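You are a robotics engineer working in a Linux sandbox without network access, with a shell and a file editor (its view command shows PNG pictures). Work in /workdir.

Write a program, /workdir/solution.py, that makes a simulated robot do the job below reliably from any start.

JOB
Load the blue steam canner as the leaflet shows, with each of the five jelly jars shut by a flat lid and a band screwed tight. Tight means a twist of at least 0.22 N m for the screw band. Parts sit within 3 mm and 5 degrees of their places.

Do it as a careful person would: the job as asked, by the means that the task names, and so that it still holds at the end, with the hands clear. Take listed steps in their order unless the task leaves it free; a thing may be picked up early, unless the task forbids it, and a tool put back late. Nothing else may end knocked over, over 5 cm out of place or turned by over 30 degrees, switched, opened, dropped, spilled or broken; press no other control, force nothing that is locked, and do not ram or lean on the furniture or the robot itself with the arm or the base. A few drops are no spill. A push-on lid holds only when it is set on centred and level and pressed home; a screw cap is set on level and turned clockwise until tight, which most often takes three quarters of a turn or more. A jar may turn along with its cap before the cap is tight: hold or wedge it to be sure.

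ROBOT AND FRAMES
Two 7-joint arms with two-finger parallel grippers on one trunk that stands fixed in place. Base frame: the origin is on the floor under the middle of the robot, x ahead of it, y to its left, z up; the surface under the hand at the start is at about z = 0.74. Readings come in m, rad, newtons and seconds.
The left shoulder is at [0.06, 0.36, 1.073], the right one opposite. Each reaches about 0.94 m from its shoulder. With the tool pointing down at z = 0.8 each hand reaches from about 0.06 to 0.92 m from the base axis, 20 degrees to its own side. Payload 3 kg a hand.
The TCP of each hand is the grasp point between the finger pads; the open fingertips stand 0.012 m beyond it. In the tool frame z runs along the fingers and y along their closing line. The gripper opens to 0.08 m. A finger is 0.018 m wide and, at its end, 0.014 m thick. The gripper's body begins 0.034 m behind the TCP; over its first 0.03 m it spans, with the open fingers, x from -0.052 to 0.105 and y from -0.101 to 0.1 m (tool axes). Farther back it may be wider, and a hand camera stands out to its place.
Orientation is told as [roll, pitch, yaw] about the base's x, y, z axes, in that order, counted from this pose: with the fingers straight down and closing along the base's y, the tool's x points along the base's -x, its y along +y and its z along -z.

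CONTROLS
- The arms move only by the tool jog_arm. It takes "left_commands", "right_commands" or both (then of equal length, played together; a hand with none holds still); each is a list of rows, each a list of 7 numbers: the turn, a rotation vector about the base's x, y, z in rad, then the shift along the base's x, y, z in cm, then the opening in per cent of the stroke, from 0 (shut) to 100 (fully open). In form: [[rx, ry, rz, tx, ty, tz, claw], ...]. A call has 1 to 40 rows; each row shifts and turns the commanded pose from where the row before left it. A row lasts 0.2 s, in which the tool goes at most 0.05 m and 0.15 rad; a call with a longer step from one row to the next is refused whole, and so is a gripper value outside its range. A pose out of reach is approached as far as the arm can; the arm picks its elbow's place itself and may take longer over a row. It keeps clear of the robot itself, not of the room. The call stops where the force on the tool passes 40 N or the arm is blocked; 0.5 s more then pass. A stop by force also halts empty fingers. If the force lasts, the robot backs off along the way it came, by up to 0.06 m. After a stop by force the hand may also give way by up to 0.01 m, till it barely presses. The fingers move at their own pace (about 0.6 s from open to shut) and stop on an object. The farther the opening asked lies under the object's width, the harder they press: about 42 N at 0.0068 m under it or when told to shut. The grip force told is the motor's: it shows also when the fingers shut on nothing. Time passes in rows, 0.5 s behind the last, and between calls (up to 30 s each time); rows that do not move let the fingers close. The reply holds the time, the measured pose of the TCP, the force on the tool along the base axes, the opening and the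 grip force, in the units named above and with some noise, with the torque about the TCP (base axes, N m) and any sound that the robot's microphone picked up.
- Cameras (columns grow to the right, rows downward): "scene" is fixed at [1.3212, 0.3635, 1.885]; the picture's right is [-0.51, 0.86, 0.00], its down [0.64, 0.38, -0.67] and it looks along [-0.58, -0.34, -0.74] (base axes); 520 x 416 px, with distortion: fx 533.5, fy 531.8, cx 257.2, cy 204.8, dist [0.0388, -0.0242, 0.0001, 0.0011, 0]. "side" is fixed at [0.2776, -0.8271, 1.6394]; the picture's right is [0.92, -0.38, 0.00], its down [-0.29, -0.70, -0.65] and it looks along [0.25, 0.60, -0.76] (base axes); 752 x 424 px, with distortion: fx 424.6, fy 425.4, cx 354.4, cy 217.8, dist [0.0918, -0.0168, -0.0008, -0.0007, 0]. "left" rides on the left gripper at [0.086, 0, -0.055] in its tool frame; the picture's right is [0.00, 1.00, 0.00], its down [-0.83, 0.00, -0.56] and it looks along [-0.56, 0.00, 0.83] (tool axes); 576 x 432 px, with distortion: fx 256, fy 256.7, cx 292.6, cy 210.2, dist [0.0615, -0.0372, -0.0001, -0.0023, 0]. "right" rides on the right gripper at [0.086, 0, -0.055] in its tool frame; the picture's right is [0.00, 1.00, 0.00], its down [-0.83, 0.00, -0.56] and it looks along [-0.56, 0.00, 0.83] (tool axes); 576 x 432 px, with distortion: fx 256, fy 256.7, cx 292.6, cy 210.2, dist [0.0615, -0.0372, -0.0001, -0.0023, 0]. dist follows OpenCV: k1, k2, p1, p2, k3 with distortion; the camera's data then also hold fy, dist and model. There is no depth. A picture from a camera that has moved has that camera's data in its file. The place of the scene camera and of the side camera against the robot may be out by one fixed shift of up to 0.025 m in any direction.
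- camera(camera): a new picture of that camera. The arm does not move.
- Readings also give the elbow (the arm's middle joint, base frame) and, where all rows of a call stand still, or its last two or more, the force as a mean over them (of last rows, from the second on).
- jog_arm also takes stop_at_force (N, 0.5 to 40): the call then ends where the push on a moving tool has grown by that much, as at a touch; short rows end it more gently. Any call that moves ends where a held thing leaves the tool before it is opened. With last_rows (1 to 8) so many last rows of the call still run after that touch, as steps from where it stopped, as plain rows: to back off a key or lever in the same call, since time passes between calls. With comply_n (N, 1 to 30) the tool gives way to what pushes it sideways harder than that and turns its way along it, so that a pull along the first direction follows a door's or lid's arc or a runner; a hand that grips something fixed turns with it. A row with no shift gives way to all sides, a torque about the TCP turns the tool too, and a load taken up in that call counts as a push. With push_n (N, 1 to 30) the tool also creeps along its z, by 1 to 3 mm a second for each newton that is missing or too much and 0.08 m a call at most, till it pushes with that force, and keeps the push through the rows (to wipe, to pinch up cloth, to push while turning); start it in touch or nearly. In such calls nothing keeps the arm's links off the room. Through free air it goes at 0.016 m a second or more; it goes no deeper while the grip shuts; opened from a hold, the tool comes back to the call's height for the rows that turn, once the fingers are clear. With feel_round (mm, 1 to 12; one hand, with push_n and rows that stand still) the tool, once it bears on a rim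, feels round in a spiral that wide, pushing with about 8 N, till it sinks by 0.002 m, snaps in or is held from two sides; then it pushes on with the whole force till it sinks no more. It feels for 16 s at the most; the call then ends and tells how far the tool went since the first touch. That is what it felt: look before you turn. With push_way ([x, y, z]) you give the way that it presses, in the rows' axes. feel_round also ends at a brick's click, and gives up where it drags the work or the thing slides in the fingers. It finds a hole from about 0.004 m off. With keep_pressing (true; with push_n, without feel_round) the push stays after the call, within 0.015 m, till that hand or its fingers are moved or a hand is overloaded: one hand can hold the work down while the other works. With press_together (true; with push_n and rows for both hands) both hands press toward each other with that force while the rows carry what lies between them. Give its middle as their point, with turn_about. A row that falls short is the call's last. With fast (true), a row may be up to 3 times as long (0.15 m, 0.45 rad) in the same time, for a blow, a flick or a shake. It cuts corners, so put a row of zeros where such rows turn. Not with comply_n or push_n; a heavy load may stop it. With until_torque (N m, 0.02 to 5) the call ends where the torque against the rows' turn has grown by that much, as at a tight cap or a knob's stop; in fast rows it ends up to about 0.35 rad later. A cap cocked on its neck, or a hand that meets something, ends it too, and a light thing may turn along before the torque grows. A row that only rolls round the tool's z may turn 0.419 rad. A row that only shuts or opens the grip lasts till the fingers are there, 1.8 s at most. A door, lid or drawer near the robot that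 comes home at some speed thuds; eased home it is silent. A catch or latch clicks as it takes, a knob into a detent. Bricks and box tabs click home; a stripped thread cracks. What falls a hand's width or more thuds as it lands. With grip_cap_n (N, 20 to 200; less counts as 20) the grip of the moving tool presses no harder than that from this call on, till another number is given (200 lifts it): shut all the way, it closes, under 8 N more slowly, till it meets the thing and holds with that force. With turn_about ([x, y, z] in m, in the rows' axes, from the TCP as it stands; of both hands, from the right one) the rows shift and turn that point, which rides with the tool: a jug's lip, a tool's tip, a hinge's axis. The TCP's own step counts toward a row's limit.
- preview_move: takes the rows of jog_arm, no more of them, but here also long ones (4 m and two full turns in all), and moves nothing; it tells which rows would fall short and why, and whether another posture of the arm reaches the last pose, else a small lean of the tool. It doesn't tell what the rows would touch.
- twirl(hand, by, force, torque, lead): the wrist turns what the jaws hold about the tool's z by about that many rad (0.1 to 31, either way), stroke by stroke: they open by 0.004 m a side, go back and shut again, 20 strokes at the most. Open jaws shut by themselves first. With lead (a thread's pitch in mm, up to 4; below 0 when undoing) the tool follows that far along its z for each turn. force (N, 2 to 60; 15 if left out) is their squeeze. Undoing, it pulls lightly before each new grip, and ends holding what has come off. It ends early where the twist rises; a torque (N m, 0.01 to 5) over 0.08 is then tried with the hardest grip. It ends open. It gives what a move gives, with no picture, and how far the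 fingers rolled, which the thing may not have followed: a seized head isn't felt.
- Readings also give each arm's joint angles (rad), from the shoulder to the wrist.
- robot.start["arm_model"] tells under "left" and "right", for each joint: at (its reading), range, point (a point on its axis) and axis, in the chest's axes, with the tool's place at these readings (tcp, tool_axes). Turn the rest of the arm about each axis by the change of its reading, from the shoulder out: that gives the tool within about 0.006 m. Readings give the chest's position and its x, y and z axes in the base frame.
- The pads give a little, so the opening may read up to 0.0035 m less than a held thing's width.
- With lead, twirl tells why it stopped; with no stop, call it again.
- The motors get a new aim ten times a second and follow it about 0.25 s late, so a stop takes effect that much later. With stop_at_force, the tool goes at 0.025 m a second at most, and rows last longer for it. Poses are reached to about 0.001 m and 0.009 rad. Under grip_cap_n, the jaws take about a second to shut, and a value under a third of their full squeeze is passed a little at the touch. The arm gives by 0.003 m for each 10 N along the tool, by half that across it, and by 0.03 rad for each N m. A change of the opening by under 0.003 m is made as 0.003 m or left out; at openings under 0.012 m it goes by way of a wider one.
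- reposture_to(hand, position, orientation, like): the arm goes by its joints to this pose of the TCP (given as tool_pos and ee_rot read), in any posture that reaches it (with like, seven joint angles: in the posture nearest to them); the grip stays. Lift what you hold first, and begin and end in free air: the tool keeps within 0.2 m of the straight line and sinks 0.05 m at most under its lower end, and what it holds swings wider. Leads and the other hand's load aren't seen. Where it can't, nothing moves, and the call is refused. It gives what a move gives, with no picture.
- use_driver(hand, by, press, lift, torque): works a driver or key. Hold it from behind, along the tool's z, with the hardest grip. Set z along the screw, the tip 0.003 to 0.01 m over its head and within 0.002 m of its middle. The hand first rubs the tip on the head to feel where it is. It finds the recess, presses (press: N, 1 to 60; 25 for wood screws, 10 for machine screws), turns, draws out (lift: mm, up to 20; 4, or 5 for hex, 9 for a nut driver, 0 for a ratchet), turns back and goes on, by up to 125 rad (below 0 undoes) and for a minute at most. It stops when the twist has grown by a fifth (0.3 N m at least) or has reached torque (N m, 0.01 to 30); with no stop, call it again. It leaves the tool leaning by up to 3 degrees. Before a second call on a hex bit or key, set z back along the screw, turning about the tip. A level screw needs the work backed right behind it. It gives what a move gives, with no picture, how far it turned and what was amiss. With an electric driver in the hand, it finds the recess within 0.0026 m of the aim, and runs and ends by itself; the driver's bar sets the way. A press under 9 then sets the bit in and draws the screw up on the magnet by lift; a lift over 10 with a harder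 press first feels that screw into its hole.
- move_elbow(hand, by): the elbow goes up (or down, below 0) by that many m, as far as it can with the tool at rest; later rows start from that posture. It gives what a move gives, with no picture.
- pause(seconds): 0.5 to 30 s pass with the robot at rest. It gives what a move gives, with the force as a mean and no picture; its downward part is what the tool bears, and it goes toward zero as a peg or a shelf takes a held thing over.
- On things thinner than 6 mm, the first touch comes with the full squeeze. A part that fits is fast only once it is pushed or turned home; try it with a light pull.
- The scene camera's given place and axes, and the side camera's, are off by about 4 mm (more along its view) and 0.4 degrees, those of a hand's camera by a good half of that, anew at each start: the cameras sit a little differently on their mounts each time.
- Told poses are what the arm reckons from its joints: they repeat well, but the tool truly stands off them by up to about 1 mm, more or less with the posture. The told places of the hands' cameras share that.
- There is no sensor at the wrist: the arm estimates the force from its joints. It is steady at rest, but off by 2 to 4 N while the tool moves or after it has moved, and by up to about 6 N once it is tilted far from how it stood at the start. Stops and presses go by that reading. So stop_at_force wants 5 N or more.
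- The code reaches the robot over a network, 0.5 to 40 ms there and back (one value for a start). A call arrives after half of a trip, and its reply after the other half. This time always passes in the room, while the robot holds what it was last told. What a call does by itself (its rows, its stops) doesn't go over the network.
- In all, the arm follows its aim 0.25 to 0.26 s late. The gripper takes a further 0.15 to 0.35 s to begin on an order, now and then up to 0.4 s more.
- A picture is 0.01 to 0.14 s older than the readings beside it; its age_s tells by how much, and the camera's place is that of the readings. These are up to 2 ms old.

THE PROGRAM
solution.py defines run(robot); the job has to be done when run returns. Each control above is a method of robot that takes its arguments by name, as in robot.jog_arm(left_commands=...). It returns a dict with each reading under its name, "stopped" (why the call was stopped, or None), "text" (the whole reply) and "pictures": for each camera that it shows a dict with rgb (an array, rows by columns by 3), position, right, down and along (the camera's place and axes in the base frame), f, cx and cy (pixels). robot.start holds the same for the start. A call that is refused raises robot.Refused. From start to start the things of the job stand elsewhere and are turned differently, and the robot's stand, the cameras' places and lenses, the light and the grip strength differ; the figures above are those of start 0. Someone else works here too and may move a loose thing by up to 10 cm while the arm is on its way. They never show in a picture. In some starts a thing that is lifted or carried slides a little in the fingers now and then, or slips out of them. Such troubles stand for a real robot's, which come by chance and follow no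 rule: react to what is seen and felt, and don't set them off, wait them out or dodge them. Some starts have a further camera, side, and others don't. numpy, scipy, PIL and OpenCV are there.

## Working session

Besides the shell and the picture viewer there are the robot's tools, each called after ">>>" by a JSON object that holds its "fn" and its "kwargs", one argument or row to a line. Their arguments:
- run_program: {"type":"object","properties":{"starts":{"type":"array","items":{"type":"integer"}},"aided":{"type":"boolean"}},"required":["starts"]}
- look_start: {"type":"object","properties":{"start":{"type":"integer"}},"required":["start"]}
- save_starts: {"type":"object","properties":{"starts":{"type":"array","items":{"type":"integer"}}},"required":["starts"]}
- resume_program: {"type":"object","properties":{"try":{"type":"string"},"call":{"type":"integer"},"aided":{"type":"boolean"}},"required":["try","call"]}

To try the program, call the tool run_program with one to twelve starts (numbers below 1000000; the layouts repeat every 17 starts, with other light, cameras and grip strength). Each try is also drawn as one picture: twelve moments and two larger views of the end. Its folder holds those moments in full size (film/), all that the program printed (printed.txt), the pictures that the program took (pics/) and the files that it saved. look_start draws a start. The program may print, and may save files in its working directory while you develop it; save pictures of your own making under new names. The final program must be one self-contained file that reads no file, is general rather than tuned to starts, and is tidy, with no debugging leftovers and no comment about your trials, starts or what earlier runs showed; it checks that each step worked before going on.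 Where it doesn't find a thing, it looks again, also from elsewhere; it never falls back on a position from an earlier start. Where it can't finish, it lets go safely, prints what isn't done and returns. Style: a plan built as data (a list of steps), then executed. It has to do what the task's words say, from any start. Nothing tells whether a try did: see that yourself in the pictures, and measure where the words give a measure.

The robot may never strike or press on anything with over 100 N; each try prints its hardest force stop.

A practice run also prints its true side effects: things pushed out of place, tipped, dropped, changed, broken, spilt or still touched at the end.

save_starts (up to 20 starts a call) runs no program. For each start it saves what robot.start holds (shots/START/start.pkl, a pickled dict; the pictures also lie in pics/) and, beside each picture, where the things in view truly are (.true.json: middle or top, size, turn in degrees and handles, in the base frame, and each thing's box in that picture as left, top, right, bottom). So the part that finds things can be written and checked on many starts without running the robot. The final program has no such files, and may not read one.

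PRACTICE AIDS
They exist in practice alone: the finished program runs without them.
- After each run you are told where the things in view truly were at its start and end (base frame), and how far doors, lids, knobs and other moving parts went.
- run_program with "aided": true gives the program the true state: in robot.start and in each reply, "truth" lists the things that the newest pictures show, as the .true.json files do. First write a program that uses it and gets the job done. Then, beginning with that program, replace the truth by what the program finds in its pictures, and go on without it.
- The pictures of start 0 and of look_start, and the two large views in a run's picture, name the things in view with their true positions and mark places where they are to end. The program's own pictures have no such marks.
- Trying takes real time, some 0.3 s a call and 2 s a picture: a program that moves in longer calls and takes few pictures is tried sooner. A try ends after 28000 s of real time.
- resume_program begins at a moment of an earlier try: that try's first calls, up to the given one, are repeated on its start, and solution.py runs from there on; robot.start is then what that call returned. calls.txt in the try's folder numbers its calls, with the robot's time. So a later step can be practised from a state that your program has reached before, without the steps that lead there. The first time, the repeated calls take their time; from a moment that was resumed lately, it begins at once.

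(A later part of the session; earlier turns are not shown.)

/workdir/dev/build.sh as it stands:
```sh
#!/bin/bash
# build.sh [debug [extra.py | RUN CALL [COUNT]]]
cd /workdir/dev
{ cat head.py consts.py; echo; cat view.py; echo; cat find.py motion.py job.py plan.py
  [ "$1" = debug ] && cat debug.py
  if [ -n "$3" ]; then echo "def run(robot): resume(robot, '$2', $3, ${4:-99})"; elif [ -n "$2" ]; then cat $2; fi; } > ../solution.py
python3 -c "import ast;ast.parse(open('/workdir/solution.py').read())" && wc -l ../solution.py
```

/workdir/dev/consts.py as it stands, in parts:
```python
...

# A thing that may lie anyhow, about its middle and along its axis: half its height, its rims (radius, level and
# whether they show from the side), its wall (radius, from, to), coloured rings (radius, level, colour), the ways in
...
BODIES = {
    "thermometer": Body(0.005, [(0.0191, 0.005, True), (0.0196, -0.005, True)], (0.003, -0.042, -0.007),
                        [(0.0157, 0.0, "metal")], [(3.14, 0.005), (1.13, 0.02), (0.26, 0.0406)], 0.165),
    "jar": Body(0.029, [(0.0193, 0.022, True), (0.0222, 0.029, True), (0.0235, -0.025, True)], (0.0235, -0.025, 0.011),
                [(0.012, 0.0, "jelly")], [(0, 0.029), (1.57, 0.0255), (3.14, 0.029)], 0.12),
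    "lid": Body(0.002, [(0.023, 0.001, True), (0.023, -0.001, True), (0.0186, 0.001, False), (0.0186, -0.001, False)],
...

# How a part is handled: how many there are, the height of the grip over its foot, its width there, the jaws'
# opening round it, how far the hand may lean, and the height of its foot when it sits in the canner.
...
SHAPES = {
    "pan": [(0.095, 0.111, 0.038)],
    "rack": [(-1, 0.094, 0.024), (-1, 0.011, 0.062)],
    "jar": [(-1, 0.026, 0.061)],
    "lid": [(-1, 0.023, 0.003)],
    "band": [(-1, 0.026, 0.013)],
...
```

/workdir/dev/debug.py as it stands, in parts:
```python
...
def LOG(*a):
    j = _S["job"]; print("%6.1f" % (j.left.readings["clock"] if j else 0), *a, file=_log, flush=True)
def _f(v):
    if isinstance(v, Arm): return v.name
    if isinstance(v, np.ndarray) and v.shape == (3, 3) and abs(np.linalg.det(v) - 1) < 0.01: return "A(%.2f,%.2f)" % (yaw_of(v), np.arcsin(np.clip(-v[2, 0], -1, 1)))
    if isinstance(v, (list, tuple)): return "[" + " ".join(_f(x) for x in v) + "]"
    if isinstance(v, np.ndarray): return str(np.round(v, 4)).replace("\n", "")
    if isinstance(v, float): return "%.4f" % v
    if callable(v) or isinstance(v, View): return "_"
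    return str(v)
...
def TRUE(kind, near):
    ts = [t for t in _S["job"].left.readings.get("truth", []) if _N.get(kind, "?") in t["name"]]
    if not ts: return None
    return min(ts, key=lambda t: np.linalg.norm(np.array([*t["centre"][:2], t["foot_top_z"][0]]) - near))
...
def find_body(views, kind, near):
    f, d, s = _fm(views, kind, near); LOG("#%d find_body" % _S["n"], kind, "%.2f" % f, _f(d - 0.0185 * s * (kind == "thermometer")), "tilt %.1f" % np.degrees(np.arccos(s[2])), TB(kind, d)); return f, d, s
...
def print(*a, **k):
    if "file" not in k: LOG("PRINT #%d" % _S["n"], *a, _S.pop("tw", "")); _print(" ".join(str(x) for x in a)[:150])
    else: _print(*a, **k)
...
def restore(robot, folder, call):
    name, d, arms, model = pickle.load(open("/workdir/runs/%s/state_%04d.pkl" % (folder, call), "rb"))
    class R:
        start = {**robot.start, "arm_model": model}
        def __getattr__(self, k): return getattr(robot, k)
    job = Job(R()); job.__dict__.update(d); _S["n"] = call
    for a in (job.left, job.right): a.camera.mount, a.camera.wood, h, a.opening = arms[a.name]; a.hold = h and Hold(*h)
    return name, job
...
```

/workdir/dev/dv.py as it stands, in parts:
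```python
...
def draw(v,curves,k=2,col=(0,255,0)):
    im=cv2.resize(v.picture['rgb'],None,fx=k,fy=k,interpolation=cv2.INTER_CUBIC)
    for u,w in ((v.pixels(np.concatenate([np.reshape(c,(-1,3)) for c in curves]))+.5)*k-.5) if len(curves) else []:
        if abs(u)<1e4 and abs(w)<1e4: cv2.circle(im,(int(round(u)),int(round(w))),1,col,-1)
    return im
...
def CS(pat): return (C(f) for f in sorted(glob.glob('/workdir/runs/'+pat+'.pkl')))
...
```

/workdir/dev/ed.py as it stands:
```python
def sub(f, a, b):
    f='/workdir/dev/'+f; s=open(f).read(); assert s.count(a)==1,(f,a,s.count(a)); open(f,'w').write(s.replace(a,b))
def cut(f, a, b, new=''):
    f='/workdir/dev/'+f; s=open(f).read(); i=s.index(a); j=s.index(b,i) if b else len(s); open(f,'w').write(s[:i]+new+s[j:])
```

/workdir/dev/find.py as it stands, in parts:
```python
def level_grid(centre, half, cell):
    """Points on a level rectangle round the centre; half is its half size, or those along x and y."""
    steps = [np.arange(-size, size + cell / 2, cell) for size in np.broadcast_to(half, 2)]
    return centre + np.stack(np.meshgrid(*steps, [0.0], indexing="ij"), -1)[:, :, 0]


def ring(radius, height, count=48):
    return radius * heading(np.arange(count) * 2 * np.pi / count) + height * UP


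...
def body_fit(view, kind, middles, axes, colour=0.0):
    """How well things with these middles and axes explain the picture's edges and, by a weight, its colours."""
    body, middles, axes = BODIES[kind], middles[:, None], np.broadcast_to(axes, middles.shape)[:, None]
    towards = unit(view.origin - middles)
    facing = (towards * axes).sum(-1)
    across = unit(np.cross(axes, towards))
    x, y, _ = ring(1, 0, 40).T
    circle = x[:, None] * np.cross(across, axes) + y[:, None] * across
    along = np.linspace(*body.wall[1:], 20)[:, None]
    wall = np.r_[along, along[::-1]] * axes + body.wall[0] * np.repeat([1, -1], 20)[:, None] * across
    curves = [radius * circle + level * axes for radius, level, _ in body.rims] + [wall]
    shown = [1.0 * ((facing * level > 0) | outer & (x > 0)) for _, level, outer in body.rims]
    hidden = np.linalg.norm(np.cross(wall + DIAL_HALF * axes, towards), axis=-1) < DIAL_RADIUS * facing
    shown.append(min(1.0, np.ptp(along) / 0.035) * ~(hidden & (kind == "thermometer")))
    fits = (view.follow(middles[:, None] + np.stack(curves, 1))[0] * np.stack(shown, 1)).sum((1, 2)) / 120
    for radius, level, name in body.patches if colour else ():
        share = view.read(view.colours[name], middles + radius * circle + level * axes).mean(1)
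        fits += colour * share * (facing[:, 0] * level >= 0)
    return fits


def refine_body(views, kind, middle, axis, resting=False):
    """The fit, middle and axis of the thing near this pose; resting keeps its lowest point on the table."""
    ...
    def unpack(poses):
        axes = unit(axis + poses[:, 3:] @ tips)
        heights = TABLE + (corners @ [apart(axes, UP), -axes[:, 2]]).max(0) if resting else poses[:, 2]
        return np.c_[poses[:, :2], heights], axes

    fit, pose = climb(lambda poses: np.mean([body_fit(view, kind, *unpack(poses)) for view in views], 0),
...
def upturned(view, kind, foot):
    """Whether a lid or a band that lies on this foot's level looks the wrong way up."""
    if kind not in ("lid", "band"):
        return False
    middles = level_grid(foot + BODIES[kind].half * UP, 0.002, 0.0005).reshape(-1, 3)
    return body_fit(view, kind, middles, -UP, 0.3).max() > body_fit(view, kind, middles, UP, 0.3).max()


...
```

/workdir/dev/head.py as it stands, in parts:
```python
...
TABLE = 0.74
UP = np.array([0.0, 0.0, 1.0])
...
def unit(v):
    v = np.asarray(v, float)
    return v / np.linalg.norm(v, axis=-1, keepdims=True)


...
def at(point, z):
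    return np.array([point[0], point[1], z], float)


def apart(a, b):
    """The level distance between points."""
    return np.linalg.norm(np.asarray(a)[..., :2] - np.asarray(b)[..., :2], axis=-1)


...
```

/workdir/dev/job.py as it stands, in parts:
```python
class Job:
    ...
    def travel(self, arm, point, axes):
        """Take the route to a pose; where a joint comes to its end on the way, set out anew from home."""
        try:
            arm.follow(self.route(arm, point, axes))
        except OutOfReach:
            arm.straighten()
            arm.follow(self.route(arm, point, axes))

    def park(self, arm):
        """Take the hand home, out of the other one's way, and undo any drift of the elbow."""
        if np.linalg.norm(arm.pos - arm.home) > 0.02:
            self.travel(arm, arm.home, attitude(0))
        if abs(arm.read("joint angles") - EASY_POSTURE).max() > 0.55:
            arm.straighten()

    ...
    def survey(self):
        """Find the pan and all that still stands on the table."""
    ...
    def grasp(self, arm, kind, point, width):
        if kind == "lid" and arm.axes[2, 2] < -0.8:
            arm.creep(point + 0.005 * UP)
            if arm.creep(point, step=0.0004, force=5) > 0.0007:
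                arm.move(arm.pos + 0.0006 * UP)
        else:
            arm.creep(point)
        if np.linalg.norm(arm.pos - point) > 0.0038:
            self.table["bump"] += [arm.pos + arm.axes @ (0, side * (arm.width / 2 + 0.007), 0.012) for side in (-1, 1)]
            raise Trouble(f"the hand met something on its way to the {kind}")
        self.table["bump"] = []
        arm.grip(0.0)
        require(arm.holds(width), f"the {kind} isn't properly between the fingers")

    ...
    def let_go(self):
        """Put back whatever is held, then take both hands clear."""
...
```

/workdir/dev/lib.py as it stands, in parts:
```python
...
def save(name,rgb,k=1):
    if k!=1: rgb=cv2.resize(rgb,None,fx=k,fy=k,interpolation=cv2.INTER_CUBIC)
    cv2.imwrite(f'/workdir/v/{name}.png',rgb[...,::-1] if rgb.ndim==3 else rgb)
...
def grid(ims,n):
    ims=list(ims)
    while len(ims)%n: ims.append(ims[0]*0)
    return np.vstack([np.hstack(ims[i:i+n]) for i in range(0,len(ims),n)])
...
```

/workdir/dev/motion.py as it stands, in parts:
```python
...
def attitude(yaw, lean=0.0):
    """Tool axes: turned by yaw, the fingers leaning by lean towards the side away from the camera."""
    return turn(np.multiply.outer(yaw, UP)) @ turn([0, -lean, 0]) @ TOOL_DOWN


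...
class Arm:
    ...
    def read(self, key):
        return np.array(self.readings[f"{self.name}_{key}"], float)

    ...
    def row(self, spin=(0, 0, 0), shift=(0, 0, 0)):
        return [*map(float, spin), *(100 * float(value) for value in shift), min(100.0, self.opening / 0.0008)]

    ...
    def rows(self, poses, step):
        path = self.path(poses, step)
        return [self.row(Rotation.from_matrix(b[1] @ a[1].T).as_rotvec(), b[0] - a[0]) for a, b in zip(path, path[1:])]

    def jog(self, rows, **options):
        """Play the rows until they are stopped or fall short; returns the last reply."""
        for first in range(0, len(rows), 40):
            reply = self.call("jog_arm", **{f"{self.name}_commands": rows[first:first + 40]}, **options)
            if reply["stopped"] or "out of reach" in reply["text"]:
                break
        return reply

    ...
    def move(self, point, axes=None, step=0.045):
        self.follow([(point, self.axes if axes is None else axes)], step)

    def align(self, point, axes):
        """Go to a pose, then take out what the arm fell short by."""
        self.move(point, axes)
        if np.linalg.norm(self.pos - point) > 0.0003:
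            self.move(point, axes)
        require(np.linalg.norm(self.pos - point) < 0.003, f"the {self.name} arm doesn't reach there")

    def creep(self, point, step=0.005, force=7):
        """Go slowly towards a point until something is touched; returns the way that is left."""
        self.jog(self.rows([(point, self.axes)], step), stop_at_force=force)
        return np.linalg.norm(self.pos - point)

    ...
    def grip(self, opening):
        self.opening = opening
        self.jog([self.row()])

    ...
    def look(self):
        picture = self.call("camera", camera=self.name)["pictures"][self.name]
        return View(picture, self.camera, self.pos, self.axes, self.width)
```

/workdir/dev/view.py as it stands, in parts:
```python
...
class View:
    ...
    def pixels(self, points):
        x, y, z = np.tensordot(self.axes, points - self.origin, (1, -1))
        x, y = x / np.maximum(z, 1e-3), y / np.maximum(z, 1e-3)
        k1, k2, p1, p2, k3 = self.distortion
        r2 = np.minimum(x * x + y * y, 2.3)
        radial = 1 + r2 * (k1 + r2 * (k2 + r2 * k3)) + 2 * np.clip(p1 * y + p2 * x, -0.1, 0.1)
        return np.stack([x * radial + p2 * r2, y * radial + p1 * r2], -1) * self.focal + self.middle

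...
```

View /workdir/runs/022_start10/film.png

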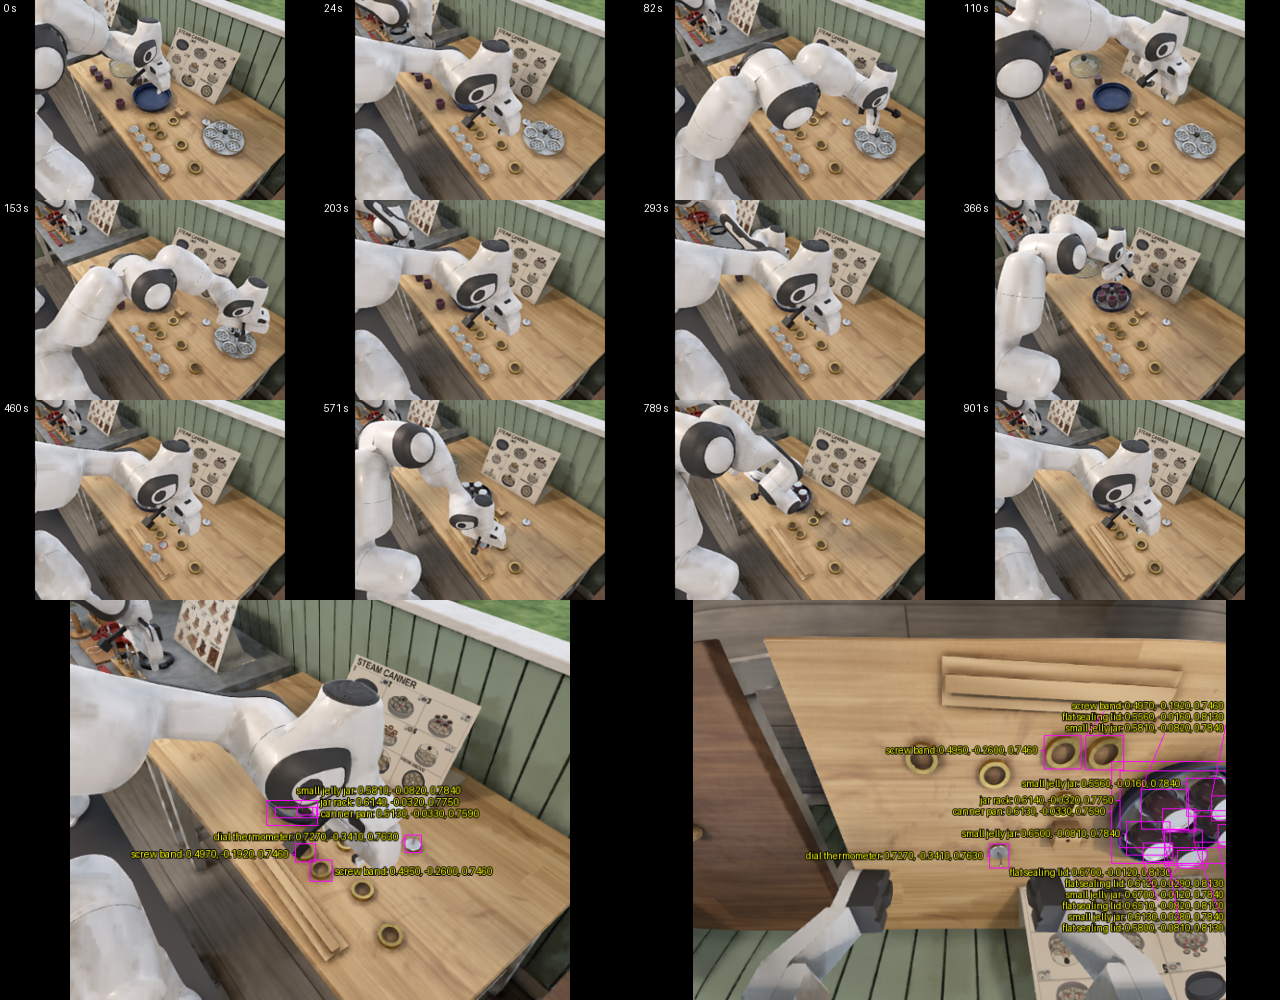

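```bash
cd /workdir/dev && cat > x3.py <<'EOF'
def run(robot):
    name, job = restore(robot, "021_start10", 296); arm = job.right; job.table["lid"] = []
    near = np.array([0.472, -0.309, 0.742]); rng = np.random.default_rng(0)
    arm.opening = 0.06
    job.travel(arm, at(near, 0.80), attitude(0.5))
    for trial in range(20):
        v = "ABCD"[trial % 4]
        axes = attitude(0.5 + rng.uniform(-0.3, 0.3)); arm.opening = 0.06
        arm.move(at(near, 0.79), axes); arm.look()
        t = TRUE("lid", near); near = np.array(t["centre"]); point = at(near + rng.uniform(-0.0012, 0.0012, 3), 0.7505)
        try:
            arm.align(at(point, 0.77), axes)
            arm.creep(point + 0.005 * UP)
            arm.creep(point, step=0.0004, force=5); z0 = arm.pos[2]
            if v == "A": arm.grip(0.0)
            if v == "B":
                r1 = [arm.row()] * 4; arm.opening = 0; arm.jog(r1 + [arm.row()] * 7, push_n=4)
            if v == "C":
                arm.grip(0.048); arm.grip(0.0)
            if v == "D":
                r1 = [arm.row()] * 4; arm.opening = 0; arm.jog(r1 + [arm.row()] * 7, push_n=10)
            z1, w1 = arm.pos[2], arm.width
            arm.move(arm.pos + 0.015 * UP, axes, step=0.008); arm.move(arm.pos + 0.001 * UP); arm.look()
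            t2 = TRUE("lid", near)
            LOG("RESULT", v, "tilt", t["tilt"], "z %.4f %.4f w %.4f -> %.4f" % (z0, z1, w1, arm.width), "under tcp %.1f" % (1e3 * (arm.pos[2] - t2["centre"][2])), t2["tilt"])
            arm.move(at(point, 0.754), axes, step=0.005)
        except Trouble as e: LOG("RESULT", v, "FAIL", str(e)[:90], "z %.4f w %.4f" % (arm.pos[2], arm.width))
        arm.opening = 0.06; arm.jog([arm.row()]); arm.jog(arm.rows([(at(arm.pos, 0.79), axes)], 0.01))
EOF
./build.sh debug x3.py
```

```text
1435 ../solution.py
```

>>> {"fn": "resume_program", "kwargs": {
  "try": "021_start10",
  "call": 296,
  "aided": true
}}

```text
start 10: the program ran to its end; ended at 840 s after 258 calls; force stops 6, the hardest at 40 N; side effects: none; picture: runs/023_start10/film.png
truly, at the start (base frame, m): canner pan middle [0.613, -0.033, 0.759], turned -88.0 degrees; jar rack middle [0.72, -0.455, 0.771], turned -76.0 degrees; small jelly jar middle [0.46, 0.397, 0.769], turned -19.0 degrees; flat sealing lid middle [0.408, -0.162, 0.76], turned -93.0 degrees; small jelly jar middle [0.457, 0.314, 0.769], turned 116.0 degrees; flat sealing lid middle [0.405, -0.225, 0.76], turned -93.0 degrees; small jelly jar middle [0.468, 0.217, 0.769], turned -97.0 degrees; flat sealing lid middle [0.401, -0.288, 0.76], turned -93.0 degrees; small jelly jar middle [0.44, 0.023, 0.769], turned 175.0 degrees; flat sealing lid middle [0.398, -0.35, 0.76], turned -93.0 degrees; small jelly jar middle [0.631, 0.136, 0.769], turned -73.0 degrees; flat sealing lid middle [0.394, -0.413, 0.76], turned -93.0 degrees; glass canner dome middle [0.648, 0.323, 0.787], turned -106.0 degrees; dial thermometer middle [0.727, -0.341, 0.763], turned 88.0 degrees; screw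 band middle [0.497, -0.192, 0.746], turned -91.0 degrees; screw band middle [0.495, -0.26, 0.746], turned -90.0 degrees
truly, at the end (base frame, m): canner pan middle [0.613, -0.033, 0.759], turned -88.0 degrees; jar rack middle [0.614, -0.032, 0.775], turned -35.0 degrees; small jelly jar middle [0.65, -0.081, 0.784], turned -36.0 degrees; flat sealing lid middle [0.67, -0.012, 0.813], turned -87.0 degrees; small jelly jar middle [0.556, -0.016, 0.784], turned 151.0 degrees; flat sealing lid middle [0.612, 0.029, 0.813], turned -80.0 degrees; small jelly jar middle [0.67, -0.012, 0.784], turned -140.0 degrees; flat sealing lid middle [0.651, -0.082, 0.813], turned -51.0 degrees; small jelly jar middle [0.581, -0.082, 0.784], turned 121.0 degrees; flat sealing lid middle [0.556, -0.016, 0.813], turned -15.0 degrees; small jelly jar middle [0.613, 0.028, 0.784], turned -86.0 degrees; flat sealing lid middle [0.489, -0.309, 0.742], turned 50.0 degrees; glass canner dome middle [0.648, 0.323, 0.787], turned -106.0 degrees; dial thermometer middle [0.727, -0.341, 0.763], turned 88.0 degrees; screw band middle [0.497, -0.192, 0.746], turned -91.0 degrees; screw band middle [0.495, -0.259, 0.746], turned -90.0 degrees
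```

```bash
cd /workdir/dev && grep -e RESULT -e "passed its" ../runs/023_start10/log.txt | sed 's/  */ /g' | cut -c1-170 | sort -s -k3,3
```

```text
 528.8 RESULT A tilt 180 z 0.7524 0.7524 w 0.0442 -> 0.0442 under tcp 10.2 180
 590.0 RESULT A tilt 180 z 0.7525 0.7525 w 0.0442 -> 0.0442 under tcp 11.1 180
 655.3 RESULT A tilt 180 z 0.7524 0.7524 w 0.0442 -> 0.0442 under tcp 10.4 180
 720.6 RESULT A tilt 180 z 0.7526 0.7526 w 0.0442 -> 0.0442 under tcp 10.9 180
 785.5 RESULT A tilt 180 z 0.7524 0.7524 w 0.0442 -> 0.0442 under tcp 10.2 180
 545.8 RESULT B tilt 180 z 0.7525 0.7525 w 0.0442 -> 0.0442 under tcp 10.7 180
 607.5 RESULT B tilt 180 z 0.7526 0.7525 w 0.0442 -> 0.0442 under tcp 10.4 180
 672.5 RESULT B tilt 180 z 0.7527 0.7525 w 0.0442 -> 0.0442 under tcp 10.3 180
 736.7 RESULT B tilt 180 z 0.7601 0.7603 w 0.0000 -> 0.0000 under tcp 33.2 180
 802.5 RESULT B tilt 180 z 0.7521 0.7522 w 0.0442 -> 0.0442 under tcp 10.9 180
 562.7 RESULT C tilt 180 z 0.7524 0.7524 w 0.0442 -> 0.0442 under tcp 10.2 180
 624.8 RESULT C tilt 180 z 0.7523 0.7523 w 0.0442 -> 0.0442 under tcp 10.8 180
 688.3 RESULT C tilt 180 z 0.7523 0.7523 w 0.0442 -> 0.0442 under tcp 10.2 180
 754.0 RESULT C tilt 180 z 0.7525 0.7525 w 0.0442 -> 0.0442 under tcp 10.3 180
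 819.2 RESULT C tilt 180 z 0.7525 0.7525 w 0.0442 -> 0.0442 under tcp 10.9 179
 577.3 RESULT D FAIL the right arm was stopped in row 3 (right hand): the held thing left the tool; the command z 0.7671 w 0.0000
 638.9 RESULT D tilt 180 z 0.7525 0.7524 w 0.0493 -> 0.0000 under tcp 26.1 180
 640.3 RESULT D FAIL the right arm was stopped in row 5 (right hand): the force on the tool passed its limit at z 0.7561 w 0.0000
 704.0 RESULT D tilt 180 z 0.7526 0.7524 w 0.0509 -> 0.0000 under tcp 26.5 180
 769.3 RESULT D tilt 180 z 0.7526 0.7524 w 0.0522 -> 0.0000 under tcp 26.0 180
 770.7 RESULT D FAIL the right arm was stopped in row 5 (right hand): the force on the tool passed its limit at z 0.7558 w 0.0058
 835.4 RESULT D tilt 180 z 0.7602 0.7601 w 0.0000 -> 0.0000 under tcp 30.7 180
 576.4 #343 right jog_arm {'push_n': 10} [ 0.471 -0.3078 0.7524] yaw 0.72 F [-0.4 -0.6 0.2] T [ 0.08 -0.11 0.14] w 0.0442 stopped in row 5 (right hand): the force on the 
 636.4 #391 right jog_arm {'push_n': 10} [ 0.4704 -0.3068 0.7524] yaw 0.62 F [-0.3 -0.5 0.3] T [-0.02 -0.03 0.21] w 0.0493 stopped in row 5 (right hand): the force on the
 640.3 #395 right jog_arm {} [ 0.4707 -0.3078 0.7561] yaw 0.61 F [ 1. -0.1 0.6] T [0.08 0.1 0.15] w 0.0000 stopped in row 5 (right hand): the force on the tool passed its
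 701.1 #443 right jog_arm {'push_n': 10} [ 0.4675 -0.3103 0.7524] yaw 0.44 F [0.3 0.1 1.2] T [0.1 0.04 0.19] w 0.0509 stopped in row 5 (right hand): the force on the tool
 766.8 #495 right jog_arm {'push_n': 10} [ 0.4743 -0.3073 0.7524] yaw 0.44 F [0.9 0.3 0.8] T [0.09 0.32 0.31] w 0.0522 stopped in row 5 (right hand): the force on the too
 770.7 #499 right jog_arm {} [ 0.4738 -0.3067 0.7558] yaw 0.44 F [1.1 0.1 0.7] T [0.32 0.28 0.19] w 0.0058 stopped in row 5 (right hand): the force on the tool passed its
```

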